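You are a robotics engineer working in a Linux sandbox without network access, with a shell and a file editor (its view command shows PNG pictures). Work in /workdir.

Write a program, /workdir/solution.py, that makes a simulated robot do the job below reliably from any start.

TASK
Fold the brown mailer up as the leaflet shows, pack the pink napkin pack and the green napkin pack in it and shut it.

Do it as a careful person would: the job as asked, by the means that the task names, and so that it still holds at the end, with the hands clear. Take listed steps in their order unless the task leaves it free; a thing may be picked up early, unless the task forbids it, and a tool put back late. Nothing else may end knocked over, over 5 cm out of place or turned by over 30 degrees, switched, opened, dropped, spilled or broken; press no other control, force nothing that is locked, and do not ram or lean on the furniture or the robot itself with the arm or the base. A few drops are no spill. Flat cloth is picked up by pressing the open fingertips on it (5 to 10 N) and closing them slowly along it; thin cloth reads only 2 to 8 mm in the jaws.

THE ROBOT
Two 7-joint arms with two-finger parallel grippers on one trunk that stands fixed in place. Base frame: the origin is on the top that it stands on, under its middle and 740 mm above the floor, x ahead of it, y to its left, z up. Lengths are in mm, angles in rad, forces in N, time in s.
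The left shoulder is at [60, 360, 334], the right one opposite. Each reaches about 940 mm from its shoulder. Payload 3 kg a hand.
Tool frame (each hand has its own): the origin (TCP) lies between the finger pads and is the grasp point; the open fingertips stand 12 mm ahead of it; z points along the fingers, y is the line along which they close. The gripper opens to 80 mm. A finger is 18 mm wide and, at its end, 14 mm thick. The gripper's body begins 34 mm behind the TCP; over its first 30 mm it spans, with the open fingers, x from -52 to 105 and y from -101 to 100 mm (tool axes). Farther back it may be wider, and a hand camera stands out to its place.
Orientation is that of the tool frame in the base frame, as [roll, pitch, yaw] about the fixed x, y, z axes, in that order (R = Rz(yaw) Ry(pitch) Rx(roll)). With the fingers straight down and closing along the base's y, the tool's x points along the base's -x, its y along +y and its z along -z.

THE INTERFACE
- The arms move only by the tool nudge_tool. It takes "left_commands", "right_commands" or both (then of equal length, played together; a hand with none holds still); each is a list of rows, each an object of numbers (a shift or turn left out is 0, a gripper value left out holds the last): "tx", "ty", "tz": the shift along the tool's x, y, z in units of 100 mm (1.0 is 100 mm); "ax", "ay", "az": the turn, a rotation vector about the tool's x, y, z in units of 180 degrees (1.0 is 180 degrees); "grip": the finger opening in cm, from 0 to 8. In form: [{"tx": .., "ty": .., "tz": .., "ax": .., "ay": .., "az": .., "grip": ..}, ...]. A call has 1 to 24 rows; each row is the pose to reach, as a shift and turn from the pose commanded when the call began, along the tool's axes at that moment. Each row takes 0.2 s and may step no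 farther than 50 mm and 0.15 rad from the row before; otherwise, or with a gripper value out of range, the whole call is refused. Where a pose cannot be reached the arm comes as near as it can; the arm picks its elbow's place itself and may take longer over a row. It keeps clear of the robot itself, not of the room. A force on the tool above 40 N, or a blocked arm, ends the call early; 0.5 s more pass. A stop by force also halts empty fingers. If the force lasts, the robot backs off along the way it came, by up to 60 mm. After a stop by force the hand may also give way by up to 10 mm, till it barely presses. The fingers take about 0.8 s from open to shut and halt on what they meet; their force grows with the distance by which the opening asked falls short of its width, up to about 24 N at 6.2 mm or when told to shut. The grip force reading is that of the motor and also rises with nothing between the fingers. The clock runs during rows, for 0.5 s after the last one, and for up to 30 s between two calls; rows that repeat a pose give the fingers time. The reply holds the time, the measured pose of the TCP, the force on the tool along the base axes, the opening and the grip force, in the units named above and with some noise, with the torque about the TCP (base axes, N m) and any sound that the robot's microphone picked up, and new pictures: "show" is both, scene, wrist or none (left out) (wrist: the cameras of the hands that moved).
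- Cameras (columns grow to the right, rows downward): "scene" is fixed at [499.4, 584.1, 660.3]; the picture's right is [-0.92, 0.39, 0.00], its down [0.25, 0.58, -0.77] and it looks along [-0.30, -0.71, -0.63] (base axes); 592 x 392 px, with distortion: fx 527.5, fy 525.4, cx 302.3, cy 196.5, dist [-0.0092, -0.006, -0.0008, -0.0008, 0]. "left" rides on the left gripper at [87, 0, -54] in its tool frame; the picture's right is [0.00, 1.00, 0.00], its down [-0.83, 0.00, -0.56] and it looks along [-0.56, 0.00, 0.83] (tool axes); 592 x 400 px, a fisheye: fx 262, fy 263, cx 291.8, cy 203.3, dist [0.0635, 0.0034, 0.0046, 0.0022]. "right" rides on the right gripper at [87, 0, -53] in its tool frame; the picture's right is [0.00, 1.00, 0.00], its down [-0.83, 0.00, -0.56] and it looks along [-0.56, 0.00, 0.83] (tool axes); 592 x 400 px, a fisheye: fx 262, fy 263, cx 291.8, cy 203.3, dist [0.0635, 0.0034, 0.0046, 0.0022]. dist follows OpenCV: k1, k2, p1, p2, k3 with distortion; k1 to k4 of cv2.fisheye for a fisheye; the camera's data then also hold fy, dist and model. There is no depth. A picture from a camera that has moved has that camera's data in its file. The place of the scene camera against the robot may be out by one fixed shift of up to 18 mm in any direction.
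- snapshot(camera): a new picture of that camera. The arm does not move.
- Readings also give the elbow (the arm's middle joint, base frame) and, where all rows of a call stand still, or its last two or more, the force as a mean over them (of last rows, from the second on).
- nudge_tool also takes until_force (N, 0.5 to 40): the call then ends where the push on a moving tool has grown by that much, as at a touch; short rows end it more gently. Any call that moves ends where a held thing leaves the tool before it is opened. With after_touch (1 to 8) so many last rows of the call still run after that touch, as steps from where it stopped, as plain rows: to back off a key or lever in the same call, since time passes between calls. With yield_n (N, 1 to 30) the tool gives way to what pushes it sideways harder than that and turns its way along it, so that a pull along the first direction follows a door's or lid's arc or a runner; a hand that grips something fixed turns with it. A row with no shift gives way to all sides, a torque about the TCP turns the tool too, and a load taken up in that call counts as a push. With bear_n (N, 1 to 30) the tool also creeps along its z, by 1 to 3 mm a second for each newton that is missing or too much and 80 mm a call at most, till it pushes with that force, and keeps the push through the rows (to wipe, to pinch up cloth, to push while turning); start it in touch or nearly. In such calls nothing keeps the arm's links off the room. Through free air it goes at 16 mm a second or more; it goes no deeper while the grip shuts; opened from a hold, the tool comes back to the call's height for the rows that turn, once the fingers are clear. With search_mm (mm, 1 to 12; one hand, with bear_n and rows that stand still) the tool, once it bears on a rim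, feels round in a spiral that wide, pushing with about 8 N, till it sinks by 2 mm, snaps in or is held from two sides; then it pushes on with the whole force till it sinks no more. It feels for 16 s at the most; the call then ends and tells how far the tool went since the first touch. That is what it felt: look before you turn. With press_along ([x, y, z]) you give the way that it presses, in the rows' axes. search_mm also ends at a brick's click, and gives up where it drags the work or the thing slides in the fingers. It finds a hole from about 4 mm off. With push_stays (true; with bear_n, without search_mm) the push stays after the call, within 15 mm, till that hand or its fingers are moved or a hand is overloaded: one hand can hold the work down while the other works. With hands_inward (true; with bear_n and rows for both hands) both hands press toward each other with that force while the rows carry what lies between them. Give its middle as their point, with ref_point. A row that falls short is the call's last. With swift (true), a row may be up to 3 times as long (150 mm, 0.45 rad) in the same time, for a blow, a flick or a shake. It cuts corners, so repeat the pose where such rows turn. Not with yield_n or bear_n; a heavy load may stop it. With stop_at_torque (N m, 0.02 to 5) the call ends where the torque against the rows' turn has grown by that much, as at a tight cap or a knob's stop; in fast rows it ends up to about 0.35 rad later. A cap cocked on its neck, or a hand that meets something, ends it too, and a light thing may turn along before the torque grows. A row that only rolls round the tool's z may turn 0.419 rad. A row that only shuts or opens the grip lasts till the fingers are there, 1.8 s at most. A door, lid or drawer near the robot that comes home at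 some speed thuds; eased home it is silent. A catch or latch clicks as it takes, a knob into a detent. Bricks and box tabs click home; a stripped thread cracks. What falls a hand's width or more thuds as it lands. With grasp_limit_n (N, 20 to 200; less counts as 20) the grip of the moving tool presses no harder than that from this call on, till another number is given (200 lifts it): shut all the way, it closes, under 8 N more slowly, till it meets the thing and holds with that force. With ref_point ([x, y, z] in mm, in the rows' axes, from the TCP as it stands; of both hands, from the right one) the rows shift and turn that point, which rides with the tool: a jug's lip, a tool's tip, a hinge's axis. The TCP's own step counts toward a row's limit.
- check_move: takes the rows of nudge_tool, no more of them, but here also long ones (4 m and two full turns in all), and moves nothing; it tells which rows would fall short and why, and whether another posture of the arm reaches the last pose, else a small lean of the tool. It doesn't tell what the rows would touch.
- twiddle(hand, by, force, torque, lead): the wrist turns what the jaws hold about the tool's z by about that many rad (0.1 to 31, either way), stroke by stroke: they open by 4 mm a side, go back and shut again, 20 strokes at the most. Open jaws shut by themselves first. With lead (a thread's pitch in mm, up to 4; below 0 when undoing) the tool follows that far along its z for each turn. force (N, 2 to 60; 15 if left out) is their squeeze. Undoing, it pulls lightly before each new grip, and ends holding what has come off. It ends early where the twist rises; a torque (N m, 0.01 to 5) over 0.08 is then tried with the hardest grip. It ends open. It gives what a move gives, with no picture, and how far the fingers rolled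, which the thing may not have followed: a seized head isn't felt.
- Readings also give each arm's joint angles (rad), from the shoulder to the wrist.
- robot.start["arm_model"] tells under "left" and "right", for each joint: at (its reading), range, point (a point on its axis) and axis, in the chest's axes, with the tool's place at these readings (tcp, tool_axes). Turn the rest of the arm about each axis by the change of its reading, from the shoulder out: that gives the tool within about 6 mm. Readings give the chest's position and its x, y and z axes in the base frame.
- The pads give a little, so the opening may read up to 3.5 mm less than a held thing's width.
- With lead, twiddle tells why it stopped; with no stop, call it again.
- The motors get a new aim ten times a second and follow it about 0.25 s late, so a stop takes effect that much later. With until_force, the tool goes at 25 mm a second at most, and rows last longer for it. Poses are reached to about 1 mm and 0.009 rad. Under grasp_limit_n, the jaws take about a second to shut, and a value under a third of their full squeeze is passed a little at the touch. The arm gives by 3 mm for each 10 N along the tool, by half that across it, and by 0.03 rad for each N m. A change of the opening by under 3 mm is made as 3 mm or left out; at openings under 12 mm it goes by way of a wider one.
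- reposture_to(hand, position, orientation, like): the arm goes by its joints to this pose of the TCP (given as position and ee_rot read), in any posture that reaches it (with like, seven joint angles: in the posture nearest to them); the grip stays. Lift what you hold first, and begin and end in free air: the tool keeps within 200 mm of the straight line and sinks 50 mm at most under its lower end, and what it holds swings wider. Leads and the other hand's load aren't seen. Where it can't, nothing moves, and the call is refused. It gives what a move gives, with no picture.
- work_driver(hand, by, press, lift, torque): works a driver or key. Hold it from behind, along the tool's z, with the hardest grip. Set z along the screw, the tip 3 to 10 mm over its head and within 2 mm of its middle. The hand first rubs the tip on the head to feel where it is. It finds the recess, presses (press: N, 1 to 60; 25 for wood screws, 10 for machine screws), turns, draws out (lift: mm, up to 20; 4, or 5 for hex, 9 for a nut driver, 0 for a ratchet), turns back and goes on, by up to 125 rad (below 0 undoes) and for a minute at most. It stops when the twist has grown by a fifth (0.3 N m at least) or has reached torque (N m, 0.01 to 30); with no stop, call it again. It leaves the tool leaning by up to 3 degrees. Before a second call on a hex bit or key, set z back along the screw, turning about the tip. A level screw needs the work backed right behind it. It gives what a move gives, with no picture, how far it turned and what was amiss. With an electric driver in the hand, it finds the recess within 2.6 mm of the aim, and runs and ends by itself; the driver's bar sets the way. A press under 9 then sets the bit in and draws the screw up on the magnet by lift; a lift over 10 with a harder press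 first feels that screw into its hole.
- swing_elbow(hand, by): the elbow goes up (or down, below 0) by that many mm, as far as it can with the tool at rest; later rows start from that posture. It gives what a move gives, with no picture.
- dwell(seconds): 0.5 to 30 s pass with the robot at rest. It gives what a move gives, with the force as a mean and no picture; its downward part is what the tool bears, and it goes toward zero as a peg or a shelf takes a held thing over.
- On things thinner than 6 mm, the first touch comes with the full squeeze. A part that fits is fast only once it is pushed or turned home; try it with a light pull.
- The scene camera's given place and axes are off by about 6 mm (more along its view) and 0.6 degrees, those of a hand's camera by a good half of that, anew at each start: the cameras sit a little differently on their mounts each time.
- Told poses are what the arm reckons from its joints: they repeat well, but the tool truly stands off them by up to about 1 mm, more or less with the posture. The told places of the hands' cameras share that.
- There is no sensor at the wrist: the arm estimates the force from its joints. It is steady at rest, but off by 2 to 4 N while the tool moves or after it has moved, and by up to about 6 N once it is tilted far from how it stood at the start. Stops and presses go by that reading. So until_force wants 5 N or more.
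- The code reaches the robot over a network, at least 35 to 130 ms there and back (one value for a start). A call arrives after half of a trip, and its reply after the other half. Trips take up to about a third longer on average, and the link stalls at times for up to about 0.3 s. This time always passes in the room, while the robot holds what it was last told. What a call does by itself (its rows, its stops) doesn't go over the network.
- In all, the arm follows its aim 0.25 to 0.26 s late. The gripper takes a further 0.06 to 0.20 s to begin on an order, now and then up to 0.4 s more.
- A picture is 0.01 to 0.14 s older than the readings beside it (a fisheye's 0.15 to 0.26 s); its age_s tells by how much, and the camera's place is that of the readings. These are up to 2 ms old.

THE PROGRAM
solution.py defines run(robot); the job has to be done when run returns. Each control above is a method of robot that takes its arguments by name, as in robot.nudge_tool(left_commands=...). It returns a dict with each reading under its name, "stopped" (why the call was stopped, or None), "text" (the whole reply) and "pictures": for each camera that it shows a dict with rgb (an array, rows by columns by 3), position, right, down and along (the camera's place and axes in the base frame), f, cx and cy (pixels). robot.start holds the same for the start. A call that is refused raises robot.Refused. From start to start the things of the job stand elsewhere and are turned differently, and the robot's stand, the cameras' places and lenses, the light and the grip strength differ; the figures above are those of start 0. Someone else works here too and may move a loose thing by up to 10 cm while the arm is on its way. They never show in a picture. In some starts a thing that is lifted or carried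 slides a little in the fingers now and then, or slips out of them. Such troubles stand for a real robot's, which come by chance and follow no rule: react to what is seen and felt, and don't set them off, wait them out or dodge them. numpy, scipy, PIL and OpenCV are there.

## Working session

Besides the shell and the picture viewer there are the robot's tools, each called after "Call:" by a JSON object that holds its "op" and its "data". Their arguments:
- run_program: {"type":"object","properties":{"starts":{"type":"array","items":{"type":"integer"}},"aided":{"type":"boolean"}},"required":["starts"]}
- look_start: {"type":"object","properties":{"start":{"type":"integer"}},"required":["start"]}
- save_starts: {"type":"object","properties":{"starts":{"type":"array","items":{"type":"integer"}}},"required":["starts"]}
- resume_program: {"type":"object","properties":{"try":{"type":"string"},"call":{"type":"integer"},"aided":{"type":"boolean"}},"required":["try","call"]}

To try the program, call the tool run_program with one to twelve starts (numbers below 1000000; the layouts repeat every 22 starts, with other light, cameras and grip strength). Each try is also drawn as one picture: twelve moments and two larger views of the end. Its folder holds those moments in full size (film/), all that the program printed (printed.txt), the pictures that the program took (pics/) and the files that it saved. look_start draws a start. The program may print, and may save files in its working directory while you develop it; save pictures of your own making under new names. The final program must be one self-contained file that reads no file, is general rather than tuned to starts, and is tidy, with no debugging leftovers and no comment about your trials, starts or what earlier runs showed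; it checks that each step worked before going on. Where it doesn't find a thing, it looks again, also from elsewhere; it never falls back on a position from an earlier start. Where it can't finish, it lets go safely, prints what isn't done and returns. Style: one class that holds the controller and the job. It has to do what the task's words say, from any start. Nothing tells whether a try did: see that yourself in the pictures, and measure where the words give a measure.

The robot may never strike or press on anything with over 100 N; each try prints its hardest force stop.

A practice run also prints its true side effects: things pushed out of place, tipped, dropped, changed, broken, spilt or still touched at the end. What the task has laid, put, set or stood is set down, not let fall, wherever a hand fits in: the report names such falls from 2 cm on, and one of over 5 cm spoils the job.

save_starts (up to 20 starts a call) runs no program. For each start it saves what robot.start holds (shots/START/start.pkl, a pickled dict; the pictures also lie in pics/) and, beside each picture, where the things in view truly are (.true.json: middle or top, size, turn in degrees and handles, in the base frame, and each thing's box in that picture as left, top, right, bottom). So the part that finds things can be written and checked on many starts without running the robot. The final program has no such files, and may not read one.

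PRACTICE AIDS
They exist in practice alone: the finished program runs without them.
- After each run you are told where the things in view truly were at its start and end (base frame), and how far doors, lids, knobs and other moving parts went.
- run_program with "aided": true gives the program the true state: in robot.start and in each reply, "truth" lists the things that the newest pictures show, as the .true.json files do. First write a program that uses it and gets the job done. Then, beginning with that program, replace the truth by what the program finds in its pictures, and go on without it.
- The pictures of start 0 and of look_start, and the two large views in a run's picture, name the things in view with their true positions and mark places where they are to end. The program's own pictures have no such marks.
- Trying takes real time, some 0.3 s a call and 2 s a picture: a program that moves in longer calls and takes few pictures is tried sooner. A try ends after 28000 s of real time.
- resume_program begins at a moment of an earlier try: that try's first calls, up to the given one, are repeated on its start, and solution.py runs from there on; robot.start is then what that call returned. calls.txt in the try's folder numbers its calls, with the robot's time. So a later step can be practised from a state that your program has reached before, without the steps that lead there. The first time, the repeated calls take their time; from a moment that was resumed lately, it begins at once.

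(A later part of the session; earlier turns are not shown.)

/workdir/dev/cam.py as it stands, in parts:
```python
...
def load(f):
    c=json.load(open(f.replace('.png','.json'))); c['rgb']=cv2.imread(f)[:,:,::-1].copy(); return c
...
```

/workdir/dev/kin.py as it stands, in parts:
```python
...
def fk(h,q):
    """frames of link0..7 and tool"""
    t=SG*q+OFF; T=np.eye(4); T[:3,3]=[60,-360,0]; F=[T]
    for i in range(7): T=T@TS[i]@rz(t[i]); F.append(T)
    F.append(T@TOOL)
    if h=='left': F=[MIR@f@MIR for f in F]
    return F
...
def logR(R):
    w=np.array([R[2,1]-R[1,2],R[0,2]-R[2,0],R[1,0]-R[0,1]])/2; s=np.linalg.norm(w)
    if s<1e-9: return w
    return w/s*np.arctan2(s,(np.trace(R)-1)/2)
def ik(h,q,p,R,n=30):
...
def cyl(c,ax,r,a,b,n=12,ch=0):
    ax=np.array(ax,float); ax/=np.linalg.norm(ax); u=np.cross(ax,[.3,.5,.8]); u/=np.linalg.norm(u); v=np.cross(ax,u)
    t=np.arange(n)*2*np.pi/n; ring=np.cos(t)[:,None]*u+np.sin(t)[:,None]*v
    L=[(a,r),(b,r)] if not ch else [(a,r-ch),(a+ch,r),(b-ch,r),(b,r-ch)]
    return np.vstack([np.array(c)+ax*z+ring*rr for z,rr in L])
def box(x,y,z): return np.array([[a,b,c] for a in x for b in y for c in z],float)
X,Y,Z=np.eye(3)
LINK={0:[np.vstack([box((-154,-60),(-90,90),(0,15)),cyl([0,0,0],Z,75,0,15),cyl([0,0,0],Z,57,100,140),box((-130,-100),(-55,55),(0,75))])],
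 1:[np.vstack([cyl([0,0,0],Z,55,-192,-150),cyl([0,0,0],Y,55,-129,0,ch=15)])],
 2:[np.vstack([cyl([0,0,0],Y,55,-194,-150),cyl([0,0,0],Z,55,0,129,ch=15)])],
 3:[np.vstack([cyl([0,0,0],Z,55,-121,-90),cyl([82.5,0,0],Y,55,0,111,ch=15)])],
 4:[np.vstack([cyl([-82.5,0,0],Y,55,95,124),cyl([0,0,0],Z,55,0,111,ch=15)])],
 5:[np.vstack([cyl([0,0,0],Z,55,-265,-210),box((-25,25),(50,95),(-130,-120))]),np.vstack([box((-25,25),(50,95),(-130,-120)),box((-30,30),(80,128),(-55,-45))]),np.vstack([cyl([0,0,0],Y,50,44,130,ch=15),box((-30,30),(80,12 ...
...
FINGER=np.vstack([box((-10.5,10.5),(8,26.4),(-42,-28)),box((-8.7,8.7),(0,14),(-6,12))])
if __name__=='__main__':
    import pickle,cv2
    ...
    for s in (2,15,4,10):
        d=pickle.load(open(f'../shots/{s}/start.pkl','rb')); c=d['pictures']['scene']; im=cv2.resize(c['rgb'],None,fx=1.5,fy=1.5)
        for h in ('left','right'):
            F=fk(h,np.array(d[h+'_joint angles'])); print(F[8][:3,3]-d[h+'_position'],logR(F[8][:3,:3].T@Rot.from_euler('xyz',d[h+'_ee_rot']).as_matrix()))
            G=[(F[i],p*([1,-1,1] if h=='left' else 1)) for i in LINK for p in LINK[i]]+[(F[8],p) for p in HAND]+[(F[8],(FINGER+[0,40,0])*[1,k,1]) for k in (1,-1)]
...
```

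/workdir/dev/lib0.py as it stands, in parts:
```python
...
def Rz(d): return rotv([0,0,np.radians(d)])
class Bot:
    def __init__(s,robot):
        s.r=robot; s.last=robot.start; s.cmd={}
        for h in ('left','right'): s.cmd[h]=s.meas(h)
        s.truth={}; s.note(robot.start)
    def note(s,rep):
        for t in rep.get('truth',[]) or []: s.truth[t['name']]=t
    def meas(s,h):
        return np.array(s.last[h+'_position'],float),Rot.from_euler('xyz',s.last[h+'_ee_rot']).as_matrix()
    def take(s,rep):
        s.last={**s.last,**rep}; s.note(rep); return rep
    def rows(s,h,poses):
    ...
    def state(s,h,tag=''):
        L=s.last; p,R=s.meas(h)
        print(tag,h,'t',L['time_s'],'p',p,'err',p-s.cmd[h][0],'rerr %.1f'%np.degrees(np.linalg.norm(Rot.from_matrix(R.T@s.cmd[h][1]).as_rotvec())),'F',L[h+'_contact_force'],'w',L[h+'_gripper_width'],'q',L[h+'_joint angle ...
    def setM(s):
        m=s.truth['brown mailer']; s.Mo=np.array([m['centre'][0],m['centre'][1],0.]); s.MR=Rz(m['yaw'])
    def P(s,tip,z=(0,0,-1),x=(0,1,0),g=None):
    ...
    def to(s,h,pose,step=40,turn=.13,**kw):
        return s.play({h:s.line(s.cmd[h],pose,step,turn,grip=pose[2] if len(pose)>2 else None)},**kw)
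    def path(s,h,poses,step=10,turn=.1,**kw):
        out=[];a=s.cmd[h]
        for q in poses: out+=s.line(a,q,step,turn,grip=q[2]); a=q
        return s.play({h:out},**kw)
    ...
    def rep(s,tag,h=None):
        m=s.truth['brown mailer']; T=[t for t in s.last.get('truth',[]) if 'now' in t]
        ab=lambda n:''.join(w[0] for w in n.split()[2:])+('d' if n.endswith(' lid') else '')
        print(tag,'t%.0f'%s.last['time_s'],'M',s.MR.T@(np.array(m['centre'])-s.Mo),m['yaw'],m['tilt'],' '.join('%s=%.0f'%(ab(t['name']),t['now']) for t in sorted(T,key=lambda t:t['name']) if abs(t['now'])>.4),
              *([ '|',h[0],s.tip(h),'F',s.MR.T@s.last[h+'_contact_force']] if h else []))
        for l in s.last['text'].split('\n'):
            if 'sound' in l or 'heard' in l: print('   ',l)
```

View /workdir/v/a.png

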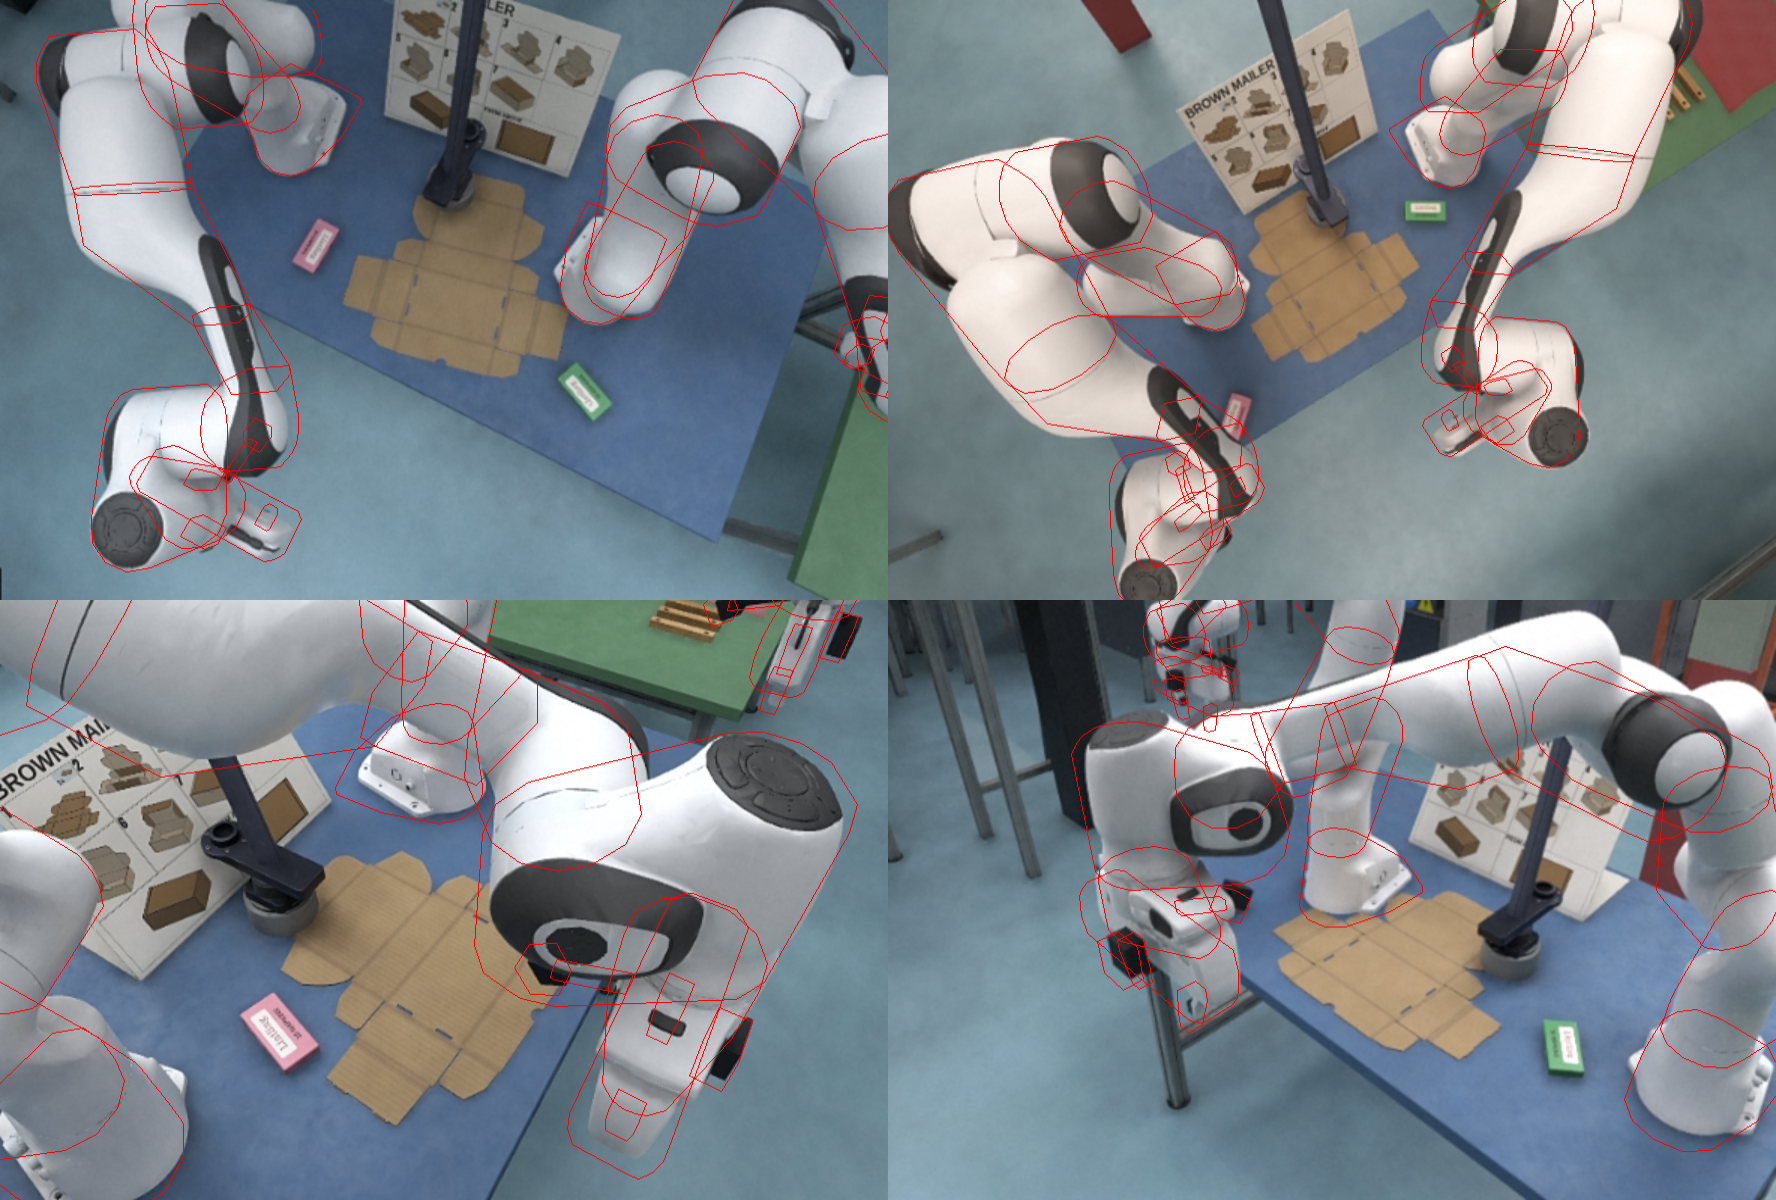

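```bash
cd /workdir/dev; cat > mock.py <<'E'
"""Own stand-in for the robot: floating compliant hands + card physics, kinematic arms for clearances."""
import numpy as np, mujoco, pickle, json, cv2, copy
from scipy.spatial.transform import Rotation as Rot
from scipy.spatial import ConvexHull
import kin
from kin import fk, ik, logR, box, cyl
def mir(P): return [(-x,y) for x,y in P]
def sym(P): return P+mir(P)[::-1]
def rect(x0,x1,y0,y1): return [(x0,y0),(x1,y0),(x1,y1),(x0,y1)]
EAR=[(94.8,61.5),(145,61.5),(148,64.5),(148,98),(124,112),(94.8,114)]
WING=[(86,121),(98,125),(113,136),(126,152),(134.5,168),(134.5,206),(86,224)]
def panels():
    P={'base':(None,None,None,rect(-98.2,98.2,-59,59)),
     'front wall':('base',(0,-59),(-1,0),rect(-94.8,94.8,-117.5,-59)),
     'back wall':('base',(0,59),(1,0),rect(-94.8,94.8,59,117.7)),
     'lid':('back wall',(0,117.7),(1,0),rect(-86,86,117.7,232.3)),
     'tuck flap':('lid',(0,232.3),(1,0),sym([(80.5,232.3),(80.5,264),(75,278),(61,284)]))}
    for s,n in ((1,'right'),(-1,'left')):
        f=lambda Q:[(s*x,y) for x,y in Q]
        P[n+' front ear']=('front wall',(s*94.8,-88),(0,-s),f([(x,-y) for x,y in EAR]))
        P[n+' back ear']=('back wall',(s*94.8,88),(0,-s),f(EAR))
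        P[n+' outer wall']=('base',(s*98.2,0),(0,-s),f(rect(98.2,157.3,-59.3,59.3)))
        P[n+' wall top']=(n+' outer wall',(s*157.3,0),(0,-s),f(rect(157.3,164.2,-55,55)))
        P[n+' inner wall']=(n+' wall top',(s*164.2,0),(0,-s),f([(164.2,-55),(219.5,-52.5),(219.5,52.5),(164.2,55)]))
        P[n+' lid wing']=('lid',(s*86,175),(0,-s),f(WING))
    return P
PAN=panels()
PAR=dict(k=0.0004,yld=25.,fr=0.0,dens=0.5,mu_t=.5,mu_c=.4,mu_f=1.0)   # k: Nm/rad per mm of crease
def fm(a): return ' '.join('%.6g'%x for x in np.ravel(a))
def build(par):
    meshes=[]
    def mesh(P):
        meshes.append('<mesh name="m%d" vertex="%s"/>'%(len(meshes),fm(np.array(P)/1000))); return 'm%d'%(len(meshes)-1)
    def body(n,org):
        pa,pv,ax,poly=PAN[n]; o=np.array([*(pv or (0,0)),1.5]); poly=np.array(poly,float)
        s='<body name="%s" pos="%s">'%(n,fm((o-org)/1000))
        if pa:
            L=np.ptp(poly@np.array(ax,float))
            s+='<joint name="%s" axis="%g %g 0" stiffness="%g" damping="%g" armature="2e-6" frictionloss="%g" solimpfriction="0.99 0.999 0.001" solreffriction="0.004 1"/>'%(n,*ax,par['k']*L,par['k']*L*.03,par['fr']*L)
        else: s+='<freejoint name="base"/>'
        V=np.array([[x,y,z] for x,y in poly for z in (0,3)])-o
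        if len(poly)==4 and len(set(poly[:,0]))==2 and len(set(poly[:,1]))==2:
            g='type="box" pos="%s" size="%s"'%(fm(V.mean(0)/1000),fm(np.ptp(V,axis=0)/2000))
        else: g='type="mesh" mesh="%s"'%mesh(V)
        s+='<geom name="%s" %s density="%g" friction="%g" contype="1" conaffinity="7"/>'%(n,g,par['dens']/.003,par['mu_c'])
        return s+''.join(body(c,o) for c in PAN if PAN[c][0]==n)+'</body>'
    W=body('base',np.zeros(3)); A='';E=''
    for n in ('pink','green'):
        W+='<body name="%s"><freejoint name="%s"/><geom name="%s" type="box" size=".0525 .026 .008" mass=".03" friction=".5" contype="1" conaffinity="7"/></body>'%(n,n,n)
    for h in ('left','right'):
        W+='<body name="%s_aim" mocap="true"><site name="%s_aim"/></body>'%(h,h)
        W+='<body name="%s_hand" gravcomp="1"><freejoint name="%s"/><inertial pos="0 0 0" mass="3" diaginertia=".03 .03 .03"/><site name="%s"/>'%(h,h,h)
        for i,P in enumerate(kin.HAND): W+='<geom name="%s_%s" type="mesh" mesh="%s" contype="2" conaffinity="4" friction=".5"/>'%(h,['palm','block','cam','stalk'][i],mesh(P))
        for k in (1,-1):
            W+='<body name="%s_f%d" gravcomp="1"><inertial pos="0 0 0" mass=".1" diaginertia="1e-5 1e-5 1e-5"/><joint name="%s_f%d" type="slide" axis="0 %d 0" range="0 .04" damping="150"/>'%(h,k,h,k,k)
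            W+='<geom name="%s_f%d" type="mesh" mesh="%s" contype="2" conaffinity="4" friction="%g" priority="1"/></body>'%(h,k,mesh(kin.FINGER*[1,k,1]),par['mu_f'])
            A+='<position name="%s_f%d" joint="%s_f%d" kp="7800" forcerange="-24 24"/>'%(h,k,h,k)
        W+='</body>'; E+='<joint joint1="%s_f1" joint2="%s_f-1" solref=".004 1" solimp=".99 .999 .001"/>'%(h,h)
        for i,(k,b) in enumerate([(6700,280),(6700,280),(3300,200),(33,2),(33,2),(33,2)]):
            A+='<position site="%s" refsite="%s_aim" gear="%s" kp="%g" kv="%g"/>'%(h,h,fm(np.eye(6)[i]),k,b)
        for i in kin.LINK:
            W+='<body name="%s_l%d" mocap="true">'%(h,i)+''.join('<geom name="%s_l%d_%d" type="mesh" mesh="%s" contype="0" conaffinity="0"/>'%(h,i,j,mesh(P*([1,-1,1] if h=='left' else 1))) for j,P in enumerate(kin.LINK[i]))+'</body>'
    for i,P in enumerate([cyl([0,0,0],[0,0,1],46,3,75),box((-100,55),(-30,30),(80,105)),cyl([0,0,0],[0,0,1],20,75,900)]):
        W+='<geom name="post%d" type="mesh" mesh="%s" contype="0" conaffinity="0"/>'%(i,mesh(P))
    W+='<body name="table" mocap="true"><geom name="table" type="box" size=".38 .7 .015" friction="%g" contype="4" conaffinity="3"/></body>'%par['mu_t']
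    return '''<mujoco><compiler angle="radian"/><option timestep=".002" integrator="implicitfast" cone="elliptic" impratio="10"><flag multiccd="enable"/></option>
    <default><geom solref=".004 1" solimp=".98 .999 .0005"/></default><asset>%s</asset><worldbody>%s</worldbody><equality>%s</equality><actuator>%s</actuator></mujoco>'''%(''.join(meshes),W,E,A)
def quat(R): return Rot.from_matrix(R).as_quat(scalar_first=True)
EDGE=dict(zip(range(22),[415,392,405,298,448,390,392,408,298,335,340,398,298,392,350,402,298,438,455,650,650,358]))
class Refused(Exception): pass
class Mock:
    Refused=Refused
    def __init__(s,start,par=None,pose=None,edge=None,warn=12):
        s.par={**PAR,**(par or {})}; s.m=m=mujoco.MjModel.from_xml_string(build(s.par)); s.d=d=mujoco.MjData(m); s.warn=warn
        st=pickle.load(open(f'/workdir/shots/{start}/start.pkl','rb'))
        T={t['name']:t for k in (start%22,start%22+22) for t in json.load(open(f'/workdir/shots/{k}/pics/000_scene.true.json'))['things']}
        for n,k in (('base','brown mailer'),('pink','pink napkin pack'),('green','green napkin pack')):
            c,y=list(T[k]['centre']),T[k]['yaw']
            if n=='base':
                c[2]=1.5
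                if pose is not None: c[:2],y=pose[:2],pose[2]
            d.joint(n).qpos=[*np.array(c)/1000,*quat(Rot.from_euler('z',y,degrees=True).as_matrix())]
        d.mocap_pos[m.body('table').mocapid[0]]=[((edge or EDGE[start%22])-380)/1000,0,-.015]
        s.q={};s.cmd={};s.grip={}
        for h in ('left','right'):
            s.q[h]=np.array(st[h+'_joint angles']); F=fk(h,s.q[h])[8]; s.cmd[h]=(F[:3,3],F[:3,:3]); s.grip[h]=80
            d.joint(h).qpos=[*F[:3,3]/1000,*quat(F[:3,:3])]; s.aim(h,*s.cmd[h])
            for k in (1,-1): d.joint(f'{h}_f{k}').qpos=.04; d.actuator(f'{h}_f{k}').ctrl=.04
            s.links(h)
        s.names=[n for n in PAN if n!='base']; s.adr=np.array([m.joint(n).qposadr[0] for n in s.names]); s.vadr=np.array([m.joint(n).dofadr[0] for n in s.names])
        gid=lambda p:[i for i in range(m.ngeom) if m.geom(i).name.startswith(p)]
        arm={h:[i for i in gid(h+'_') ] for h in ('left','right')}; nm=lambda i:m.geom(i).name
        s.pairs=[(a,b) for a in arm['left'] for b in arm['right'] if not('_l0' in nm(a) and '_l0' in nm(b))]
        card=[m.geom(n).id for n in PAN]
        for h in arm:
            for a in arm[h]:
                n=nm(a)[len(h):]
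                if n[:3] in('_l0','_l1','_l2'): continue
                s.pairs+=[(a,b) for b in gid('post')]
                if n[:2]!='_f': s.pairs.append((a,m.geom('table').id))
                if n[:3] not in ('_l3','_l4'): s.pairs+=[(a,b) for b in gid(h+'_l0')+gid(h+'_l1')+gid(h+'_l2')]
                if n[:2]=='_l': s.pairs+=[(a,b) for b in card]
        s.pairs=np.array(s.pairs)
        s.locked=set(); s.frames=[]; s.log={}; s.touch={}; s.low={}; s.ncall=0; s.faces={}
        mujoco.mj_forward(m,d); s.start={**s.reply(None),'pictures':st['pictures'],'arm_model':st['arm_model']}
    def aim(s,h,p,R):
        i=s.m.body(h+'_aim').mocapid[0]; s.d.mocap_pos[i]=p/1000; mujoco.mju_mat2Quat(s.d.mocap_quat[i],np.ascontiguousarray(R).ravel())
    def links(s,h):
        for i,F in enumerate(fk(h,s.q[h])[:8]):
            k=s.m.body(f'{h}_l{i}').mocapid[0]; s.d.mocap_pos[k]=F[:3,3]/1000; mujoco.mju_mat2Quat(s.d.mocap_quat[k],np.ascontiguousarray(F[:3,:3]).ravel())
    def force(s,h):
        b=s.d.body(h+'_hand'); i=s.m.body(h+'_aim').mocapid[0]; R=b.xmat.reshape(3,3); v=s.d.joint(h).qvel[:3]
        return R@(np.array([6700,6700,3300])*(R.T@(b.xpos-s.d.mocap_pos[i]))+np.array([280,280,200])*(R.T@v))
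    def plastic(s):
        q=s.d.qpos[s.adr]; y=np.radians(s.par['yld'])
        s.m.qpos_spring[s.adr]=np.clip(s.m.qpos_spring[s.adr],q-y,q+y)
    def clear(s):
        m,d=s.m,s.d; a,b=s.pairs.T
        near=np.linalg.norm(d.geom_xpos[a]-d.geom_xpos[b],axis=1)-m.geom_rbound[a]-m.geom_rbound[b]<s.warn/1000
        for i,j in s.pairs[near]:
            x=mujoco.mj_geomDistance(m,d,i,j,s.warn/1000+.001,None)*1000
            if x<s.warn:
                k=m.geom(i).name+'|'+m.geom(j).name
                if k.endswith('table') and x>s.warn/3: continue
                s.log[k]=min(s.log.get(k,99),round(x))
        f=np.zeros(6)
        for i,c in enumerate(d.contact[:d.ncon]):
            n=[m.geom(c.geom1).name,m.geom(c.geom2).name]
            if any('_' in x for x in n):
                mujoco.mj_contactForce(m,d,i,f); k='|'.join(sorted(x.replace('_f-1','_f').replace('_f1','_f') for x in n)); s.touch[k]=max(s.touch.get(k,0),round(f[0],1))
    def advance(s,A,B,T=.2,until=None,f0=None):
        n=max(1,int(round(T/.01))); W={h:logR(A[h][1].T@B[h][1]) for h in B}
        for k in range(1,n+1):
            for h in B: s.aim(h,A[h][0]+(B[h][0]-A[h][0])*k/n,A[h][1]@cv2.Rodrigues(W[h]*k/n)[0])
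            mujoco.mj_step(s.m,s.d,5); s.plastic()
            for h in B:
                F=s.force(h)
                if np.linalg.norm(F)>40 or (until and np.linalg.norm(F-f0[h])>until): return 'stopped (%s hand): force %.0f N'%(h,np.linalg.norm(F))
    def solve(s,h,p,R):
        s.q[h],e,r=ik(h,s.q[h],p,R); s.links(h)
        if e>1 or r>.01: s.log[h+' short']=max(s.log.get(h+' short',0),round(e+r*200))
        mg=np.minimum(s.q[h]-kin.LO,kin.HI-s.q[h]); j=mg.argmin()
        if mg[j]<.02: s.log[f'{h} q{j+1}']=round(s.q[h][j],2)
    def nudge_tool(s,left_commands=None,right_commands=None,show=None,until_force=None,**kw):
        C={h:c for h,c in (('left',left_commands),('right',right_commands)) if c}; base=dict(s.cmd); stop=None; f0={h:s.force(h) for h in C}
        n=len(next(iter(C.values()))); assert n<=24
        for i in range(n):
            B={};T=.2
            for h,c in C.items():
                r=c[i]; p,R=base[h]; B[h]=(p+R@np.array([r.get(k,0) for k in ('tx','ty','tz')])*100,R@cv2.Rodrigues(np.array([r.get(k,0) for k in ('ax','ay','az')],float)*np.pi)[0])
                dd=np.linalg.norm(B[h][0]-s.cmd[h][0]); w=logR(s.cmd[h][1].T@B[h][1])
                if dd>50.01 or (np.linalg.norm(w)>.1501 and (np.linalg.norm(w[:2])>1e-3 or abs(w[2])>.419)): raise Refused('row too long')
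                if until_force: T=max(T,dd/25)
                if 'grip' in r:
                    if abs(r['grip']*10-s.grip[h])>1 and dd<.01 and np.linalg.norm(w)<1e-4: T=.9
                    s.grip[h]=r['grip']*10
                    for k in (1,-1): s.d.actuator(f'{h}_f{k}').ctrl=s.grip[h]/2000-(.003 if s.grip[h]==0 else 0)
                s.solve(h,*B[h])
            stop=s.advance(s.cmd,B,T,until_force,f0); s.clear()
            if stop:
                for h in C: b=s.d.body(h+'_hand'); s.cmd[h]=(b.xpos*1000,b.xmat.reshape(3,3).copy()); s.aim(h,*s.cmd[h])
                break
            s.cmd.update(B)
        s.idle(.5); return s.reply(stop,show)
    def idle(s,T):
        for k in range(int(T/.01)): mujoco.mj_step(s.m,s.d,5); s.plastic()
    def dwell(s,seconds): s.idle(min(seconds,2)); return s.reply(None)
    def snapshot(s,camera): return s.reply(None)
    def reposture_to(s,hand,position,orientation,like=None):
        h=hand; p=np.array(position,float); R=Rot.from_euler('xyz',orientation).as_matrix(); q0=s.q[h]; q1,e,r=ik(h,q0 if like is None else like,p,R,200)
        if e>1: raise Refused('no posture')
        n=int(np.abs(q1-q0).max()/.12)+1
        for k in range(1,n+1):
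            s.q[h]=q0+(q1-q0)*k/n; F=fk(h,s.q[h])[8]; B={h:(F[:3,3],F[:3,:3])}; s.links(h); s.advance(s.cmd,B); s.clear(); s.cmd.update(B)
        s.idle(.5); return s.reply(None)
    def reply(s,stop,show=None):
        d=s.d; r=dict(stopped=stop,text='',time_s=round(d.time,1),pictures={}); s.ncall+=1
        for h in s.q:
            b=d.body(h+'_hand'); r[h+'_position']=list(b.xpos*1000); r[h+'_ee_rot']=list(Rot.from_matrix(b.xmat.reshape(3,3)).as_euler('xyz'))
            r[h+'_contact_force']=list(np.round(s.force(h),1)); r[h+'_gripper_width']=round(d.joint(h+'_f1').qpos[0]*2000,1); r[h+'_joint angles']=[round(float(x),3) for x in s.q[h]]
            r[h+'_elbow']=list(fk(h,s.q[h])[4][:3,3])
        T=[]
        for n,k in (('base','brown mailer'),('pink','pink napkin pack'),('green','green napkin pack')):
            R=d.body(n).xmat.reshape(3,3); T.append(dict(name=k,centre=list(np.round(d.body(n).xpos*1000,1)),yaw=round(np.degrees(np.arctan2(R[1,0],R[0,0])),1),tilt=round(np.degrees(np.arccos(min(1,R[2,2]))))))
        r['truth']=T+[dict(name='brown mailer '+n,now=round(np.degrees(d.qpos[a]),1)) for n,a in zip(s.names,s.adr)]
        if s.log: print('      !!',{k:float(v) for k,v in s.log.items()}); s.log={}
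        if show: s.frames.append(s.render())
        return r
    def touched(s):
        t={k:float(v) for k,v in s.touch.items() if v>0}; s.touch={}; return t
    def render(s,views=((200,35),(-90,89.9)),size=440,span=620,arms=True):
        m,d=s.m,s.d; c=d.body('base').xpos*1000+[0,0,60]; R=d.body('base').xmat.reshape(3,3); yaw=np.arctan2(R[1,0],R[0,0]); out=[]
        for az,el in views:
            a,e=np.radians(az)+yaw,np.radians(el); w=np.array([np.cos(a)*np.cos(e),np.sin(a)*np.cos(e),np.sin(e)]); u=np.array([-np.sin(a),np.cos(a),0]); v=np.cross(u,w); B=np.array([u,v,w])
            im=np.full((size,size,3),235,np.uint8); zb=np.full((size,size),-1e9); wire=[]; Y,X=np.mgrid[:size,:size]
            for g in range(m.ngeom):
                n=m.geom(g).name
                if g not in s.faces:
                    V=box(*[(-x,x) for x in m.geom_size[g]]) if m.geom_type[g]==6 else m.mesh_vert[m.mesh_vertadr[m.geom_dataid[g]]:][:m.mesh_vertnum[m.geom_dataid[g]]].astype(float)
                    H=ConvexHull(V); s.faces[g]=(V*1000,H.simplices,H.equations[:,:3])
                V,S,N=s.faces[g]; G=d.geom_xmat[g].reshape(3,3); P=(V@G.T+d.geom_xpos[g]*1000-c)@B.T*size/span+[size/2,size/2,0]; N=N@G.T@B.T
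                if '_l' in n or n.startswith('post'):
                    if arms: wire.append((cv2.convexHull(P[:,:2].astype(np.int32)),(200,0,0) if 'left_' in n else (0,0,200) if 'right_' in n else (0,0,0)))
                    continue
                col=np.array((190,150,120) if n=='table' else (255,200,200) if 'left_' in n else (200,200,255) if 'right_' in n else (180,120,255) if n=='pink' else (80,200,80) if n=='green' else (60,120,200) if 'ear' in n or 'wing' in n else (120,200,230) if 'inner' in n or 'tuck' in n else (90,160,210))
                for t,nn in zip(S,N):
                    if nn[2]<1e-3: continue
                    T=P[t]; x0,y0=np.clip(T[:,:2].min(0).astype(int),0,size); x1,y1=np.clip(T[:,:2].max(0).astype(int)+2,0,size)
                    if x1<=x0 or y1<=y0: continue
                    k=np.zeros((y1-y0,x1-x0),np.uint8); cv2.fillConvexPoly(k,np.round((T[:,:2]-[x0,y0])*16).astype(np.int32),1,shift=4)
                    z=np.clip(T[0,2]-(nn[0]*(X[y0:y1,x0:x1]-T[0,0])+nn[1]*(Y[y0:y1,x0:x1]-T[0,1]))/nn[2],T[:,2].min(),T[:,2].max()); k=(k>0)&(z>zb[y0:y1,x0:x1])
                    zb[y0:y1,x0:x1][k]=z[k]; im[y0:y1,x0:x1][k]=col*(.55+.45*abs(nn@[.4,-.5,.77]))
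            for hh,col in wire: cv2.polylines(im,[hh],True,col,1)
            cv2.putText(im,'%d t%.0f'%(s.ncall,d.time),(4,14),0,.5,(0,0,0),1); out.append(im)
        return np.hstack(out)
    def film(s,f='/workdir/v/s.png',n=2):
        F=list(s.frames)
        if not F: return
        while len(F)%n: F.append(F[0]*0)
        cv2.imwrite(f,np.vstack([np.hstack(F[i:i+n]) for i in range(0,len(F),n)]))
if __name__=='__main__':
    import sys,time
    t=time.time(); r=Mock(int(sys.argv[1])); ns={}; exec(open('/workdir/solution.py').read(),ns); ns['run'](r); r.film(); print('real',time.time()-t)
E
cat > e4.py <<'E'
def run(robot):
    b=Bot(robot); b.setM(); P=b.P
    L,R='left','right'
    RX=(0,-1,0)
    LZ=(0,-.35,-1)
    b.to(L,P([60,15,150]))
    b.to(L,P([40,20,100],LZ),show='both'); b.state(L)
    b.to(L,P([40,20,12],LZ),step=20)
    b.to(L,P([40,20,4],LZ),step=1);b.to(L,P([40,20,-1],LZ),step=1); b.rep('hold',L); b.state(L)
    b.to(R,P([-60,-200,150],x=RX,g=0)); b.state(R)
    X=-50
    b.to(R,P([X,-135,10],x=RX),step=20);
    b.to(R,P([X,-135,1.7],x=RX),step=1); b.state(R)
    for y in (-129,-127,-126,-125):
        b.to(R,P([X,y,1.7],x=RX),step=2); b.rep('in',R)
    def arc(t,r=57,under=0,lean=0):
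        t=np.radians(t); l=np.radians(lean)
        z=np.array([0,np.sin(l),-np.cos(l)]); n=np.array([0,np.cos(l),np.sin(l)])
        return P(np.array([X,-59-r*np.cos(t),1.7+r*np.sin(t)])-8.8*n+z*under,z,RX)
    for t in (5,10,15,20,25,30,35,40):
        b.to(R,arc(t,under=t/15),step=2); b.rep('arc %d'%t,R)
    b.to(R,arc(40,under=3),show='both')
    b.to(R,P([X,-140,40],x=RX),step=10); b.rep('rel',R)
    b.take(robot.dwell(seconds=3)); b.rep('rel',R)
    b.to(R,P([X,-135,10],x=RX),step=10); b.to(R,P([X,-135,1.7],x=RX),step=1)
    b.to(R,P([X,-125,1.7],x=RX),step=3); b.rep('in',R)
    for t in (10,20,30,40,50,60):
        b.to(R,arc(t,under=t/5,lean=t/3),step=4); b.rep('arc %d'%t,R)
    b.to(R,arc(20,r=70,under=5,lean=20),step=10); b.rep('rel',R)
    for top in (75,90,100,110):
        b.path(R,[arc(t,r=57,under=15,lean=30) for t in range(40,top+1,5)],show='scene' if top==110 else None); b.rep('arc %d'%top,R)
        b.path(R,[arc(t,r=58,under=15,lean=30) for t in range(top,35,-10)]); b.rep('rel',R)
    b.to(R,arc(40,r=58,under=15,lean=30),show='both')
    b.take(robot.dwell(seconds=10)); b.rep('rel',R)
E
cat lib0.py e4.py > ../solution.py; python3 mock.py 18
```

```text
 left t 3.4 p [251.9   9.6 111.3] err [ 0. -0. -0.] rerr 0.0 F [np.float64(-0.0), np.float64(0.0), np.float64(0.0)] w 80.0 q [0.391, 0.053, 0.635, 2.727, -1.077, 0.347, 1.972]
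      !! {'left q7': 2.08}
      !! {'left q7': 2.08}
      !! {'left q7': 2.08}
hold t8 M [-0.   0.1  1.5] 86.0 0  | l [40.  20.4  5.8] F [ 0.  -4.9 24.5]
 left t 8.5 p [251.5   9.6  17.1] err [-0.3  0.   6.8] rerr 0.1 F [np.float64(4.9), np.float64(-0.3), np.float64(24.5)] w 80.0 q [1.89, 0.588, -0.811, 2.641, -0.941, -0.136, 2.077]
 right t 13.8 p [ 468.3 -105.8  162. ] err [-0.  0. -0.] rerr 0.0 F [np.float64(-0.0), np.float64(0.0), np.float64(0.0)] w -3.7 q [0.361, 0.09, 0.193, 2.46, -0.031, 0.593, -2.493]
 right t 18.2 p [404.2 -91.3  13.7] err [ 0. -0. -0.] rerr 0.0 F [np.float64(-0.0), np.float64(0.0), np.float64(0.0)] w -3.7 q [0.526, 0.433, 0.09, 2.549, -0.231, 0.166, -2.236]
in t20 M [-0.   0.3  1.5] 86.0 0  | r [ -50.  -129.     1.7] F [0. 0. 0.]
in t20 M [-0.   0.3  1.5] 86.0 0  | r [ -50.  -127.     1.7] F [0. 0. 0.]
in t21 M [-0.   0.3  1.5] 86.0 0  | r [ -50.  -126.     1.7] F [0. 0. 0.]
in t22 M [-0.   0.4  1.5] 86.0 0  | r [ -50.  -125.9    1.7] F [-0.3 -5.6  0.1]
arc 5 t23 M [-0.   0.5  1.5] 86.0 0 fw=5 | r [ -50.1 -125.4    6.4] F [-0.5 -5.6  0.3]
arc 10 t24 M [0.1 0.6 1.5] 86.0 0 fw=9 lfe=-0 rfe=-0 | r [ -50.1 -124.8   11.1] F [-0.6 -5.4  0.6]
arc 15 t25 M [0.1 0.7 1.5] 85.9 0 fw=14 lfe=-1 rfe=-1 | r [ -50.1 -123.7   15.8] F [-0.6 -5.5  1. ]
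arc 20 t26 M [0.1 0.7 1.5] 85.9 0 fw=19 lfe=-1 rfe=-1 | r [ -50.1 -122.3   20.3] F [-0.6 -5.9  1.5]
arc 25 t27 M [0.  0.8 1.5] 85.9 0 fw=23 lfe=-1 rfe=-1 | r [ -50.1 -120.4   24.8] F [-0.7 -6.3  2.1]
arc 30 t28 M [0.  0.9 1.5] 85.9 0 fw=28 lfe=-1 rfe=-1 | r [ -50.1 -118.2   29.1] F [-0.6 -6.9  3. ]
arc 35 t30 M [0.  1.  1.5] 85.8 0 fw=33 lfe=-1 rfe=-1 | r [ -50.1 -115.6   33.3] F [-0.6 -7.1  3.9]
arc 40 t31 M [0.  1.1 1.5] 85.8 0 fw=37 lfe=-1 rfe=-1 | r [ -50.1 -112.6   37.3] F [-0.6 -8.1  5.5]
rel t32 M [0.  1.1 1.5] 85.8 0 fw=11 lfe=-1 rfe=-0 | r [ -50. -140.   40.] F [0. 0. 0.]
rel t34 M [0.  1.1 1.5] 85.8 0 fw=11 lfe=-1 rfe=-0 | r [ -50. -140.   40.] F [0. 0. 0.]
in t39 M [0.  1.1 1.5] 85.8 0 fw=11 lfe=-1 rfe=-0 | r [ -50.  -125.     1.7] F [0. 0. 0.]
arc 10 t40 M [0.  1.1 1.5] 85.8 0 fw=13 lfe=-1 rfe=-1 | r [ -50.  -123.8    9.1] F [ 0.  -0.1  0. ]
arc 20 t41 M [0.  1.1 1.5] 85.8 0 fw=21 lfe=-1 rfe=-1 | r [ -50.  -121.3   16.5] F [-0.1 -2.9  0.8]
arc 30 t42 M [0.  1.2 1.5] 85.8 0 fw=30 lfe=-1 rfe=-1 | r [ -50.  -117.2   23.9] F [-0.3 -6.9  3.3]
arc 40 t43 M [-0.   1.5  1.5] 85.7 0 fw=40 lfe=-1 rfe=-1 | r [ -50.  -110.5   30. ] F [-0.1 -6.1  4.1]
arc 50 t44 M [-0.   1.5  1.5] 85.7 0 fw=51 lfe=-0 rfe=-0 | r [ -50.  -101.4   33.5] F [-0.  -1.3  0.6]
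arc 60 t45 M [-0.   1.5  1.5] 85.7 0 fw=61 | r [-50.  -91.8  36.9] F [-0.  -0.9  0.3]
rel t47 M [-0.   1.5  1.5] 85.7 0 fw=34 lfe=-1 rfe=-1 | r [ -50.  -131.3   17.9] F [0. 0. 0.]
arc 75 t49 M [-0.   1.5  1.5] 85.7 0 fw=80 | r [-50.  -74.   39.3] F [ 0.2 -0.7 -0.4]
rel t51 M [-0.   1.5  1.5] 85.7 0 fw=54 lfe=-0 rfe=-0 | r [ -50.  -100.1   25.3] F [0. 0. 0.]
arc 90 t54 M [-0.   1.5  1.5] 85.7 0 fw=99 | r [-50.  -59.3  41.3] F [ 0.1 -0.8 -0.1]
rel t57 M [-0.   1.5  1.5] 85.7 0 fw=74 | r [ -50.  -103.6   21.6] F [0. 0. 0.]
arc 100 t60 M [-0.   1.5  1.5] 85.7 0 fw=112 | r [-50.  -49.4  40.5] F [ 0.  -0.7  0.1]
rel t63 M [-0.   1.5  1.5] 85.7 0 fw=86 | r [ -50.  -103.6   21.6] F [0. 0. 0.]
arc 110 t66 M [-0.   1.5  1.5] 85.7 0 fw=123 lfe=-5 rfe=-5 | r [-50.  -40.   38.1] F [ 0.1 -1.6  0.4]
rel t70 M [-0.   1.5  1.5] 85.7 0 fw=98 | r [ -50.  -103.6   21.6] F [0. 0. 0.]
rel t72 M [-0.   1.5  1.5] 85.7 0 fw=98 | r [ -50.  -103.6   21.6] F [0. 0. 0.]
real 18.46839952468872
```

```bash
cd /workdir/dev; sed -i 's/LZ=(0,-.35,-1)/LZ=(0,0,-1)/; s/b.to(L,P(\[40,20,-1\],LZ)/b.to(L,P([40,20,-3],LZ)/' e4.py; python3 - <<'E'
s=open('lib0.py').read()
s=s.replace("s.last={**s.last,**rep}; s.note(rep); return rep","s.last={**s.last,**rep}; s.note(rep); LOG.append({k:v for k,v in rep.items() if k!='pictures'}); pickle.dump(LOG,open('log.pkl','wb')); return rep")
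s=s.replace("class Bot:","LOG=[]\nclass Bot:").replace("'F',L[h+'_contact_force']","'F',np.array(L[h+'_contact_force'])")
open('lib0.py','w').write(s)
E
cat lib0.py e4.py > ../solution.py; python3 mock.py 18 | grep -E '!!|STOP|hold|real| q '
```

```text
 left t 3.2 p [255.8   9.3 112. ] err [-0. -0. -0.] rerr 0.0 F [-0. -0.  0.] w 80.0 q [0.594, 0.048, 0.455, 2.723, -0.058, 0.376, 1.033]
hold t9 M [0.  0.  1.5] 86.0 0  | l [40. 20.  3.] F [ 0.   0.  19.6]
 left t 8.9 p [255.8   9.3  15. ] err [-0.  0.  6.] rerr 0.0 F [-0.   0.  19.6] w 80.0 q [0.813, 0.417, 0.136, 2.631, -0.516, 0.112, 1.381]
 right t 14.2 p [ 468.3 -105.8  162. ] err [-0.  0. -0.] rerr 0.0 F [-0.  0.  0.] w -3.7 q [0.361, 0.09, 0.193, 2.46, -0.031, 0.593, -2.493]
      !! {'left_l6_0|right_l5_2': 11.0}
      !! {'left_l6_0|right_l5_2': 11.0}
 right t 18.6 p [404.2 -91.3  13.7] err [ 0. -0. -0.] rerr 0.0 F [-0.  0.  0.] w -3.7 q [0.526, 0.433, 0.09, 2.549, -0.231, 0.166, -2.236]
      !! {'left_l6_0|right_l5_2': 0.0}
      !! {'left_l6_0|right_l5_2': 0.0}
      !! {'left_l6_0|right_l5_2': 0.0}
      !! {'left_l6_0|right_l5_2': 12.0}
      !! {'left_l6_0|right_l5_2': 0.0}
      !! {'left_l6_0|right_l5_2': 11.0}
      !! {'left_l6_0|right_l5_2': 0.0}
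      !! {'left_l6_0|right_l5_2': 10.0}
      !! {'left_l6_0|right_l5_2': 0.0}
      !! {'left_l6_0|right_l5_2': 9.0}
      !! {'left_l6_0|right_l5_2': 9.0}
      !! {'left_l6_0|right_l5_2': 9.0}
      !! {'left_l6_0|right_l5_2': 6.0}
      !! {'left_l6_0|right_l5_2': 0.0}
      !! {'left_l6_0|right_l5_2': 11.0}
      !! {'left_l6_0|right_l5_2': 11.0}
      !! {'left_l6_0|right_l5_2': 0.0}
      !! {'left_l6_0|right_l5_2': 7.0}
      !! {'left_l6_0|right_l5_2': 7.0}
      !! {'left_l6_0|right_l5_2': 7.0}
      !! {'left_l6_0|right_l5_2': 6.0}
      !! {'left_l6_0|right_l5_2': 5.0}
      !! {'left_l6_0|right_l5_2': 9.0}
      !! {'left_l6_0|right_l5_2': 4.0}
      !! {'left_l6_0|right_l5_2': 4.0}
      !! {'left_l6_0|right_l5_2': -2.0}
      !! {'left_l6_0|right_l5_2': -2.0}
      !! {'left_l6_0|right_l5_2': -8.0, 'left_block|right_palm': 11.0}
      !! {'left_block|right_palm': 10.0, 'left_l6_0|right_l5_2': -8.0}
real 18.256436586380005
```

View /workdir/v/s.png

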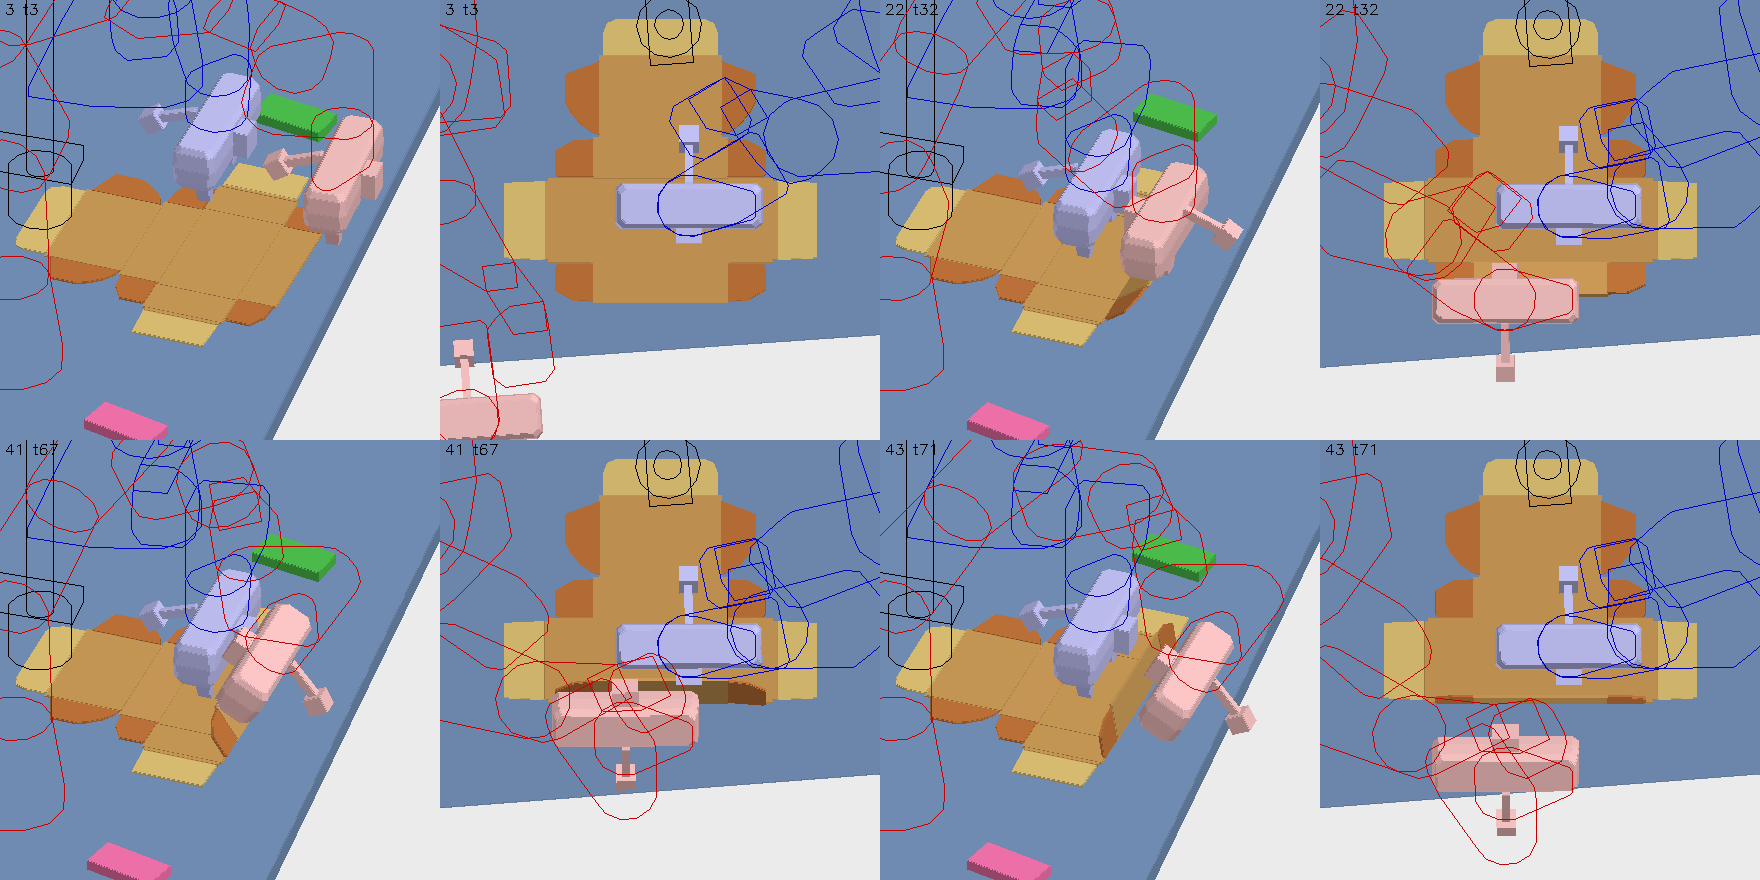

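```bash
cd /workdir/dev; sed -i 's/P(\[40,20/P([65,25/g; s/X=-50/X=-80/; s/P(\[-60,-200/P([-80,-200/' e4.py; sed -i 's/if x<s.warn:/if x<s.warn and x!=0:/' mock.py; cat lib0.py e4.py > ../solution.py; python3 mock.py 18 | grep -E '!!|STOP|hold|real| q '
```

```text
 left t 3.2 p [252.6  34.6 112. ] err [-0.  0. -0.] rerr 0.0 F [-0.  0.  0.] w 80.0 q [0.596, -0.01, 0.444, 2.797, 0.013, 0.354, 0.958]
hold t9 M [0.  0.  1.5] 86.0 0 riw=-1 rwt=1 | l [65.  25.   2.9] F [ 0.   0.  19.6]
 left t 8.9 p [252.6  34.6  14.9] err [-0.   0.   5.9] rerr 0.0 F [-0.   0.  19.6] w 80.0 q [0.829, 0.39, 0.085, 2.698, -0.537, 0.063, 1.374]
 right t 14.2 p [ 466.9 -125.8  162. ] err [-0.  0. -0.] rerr 0.0 F [-0.  0.  0.] w -3.7 q [0.362, 0.061, 0.159, 2.499, -0.018, 0.583, -2.537]
 right t 18.6 p [ 402.1 -121.2   13.7] err [ 0. -0. -0.] rerr 0.0 F [-0.  0.  0.] w -3.7 q [0.503, 0.407, 0.063, 2.61, -0.198, 0.127, -2.314]
real 20.1883544921875
```

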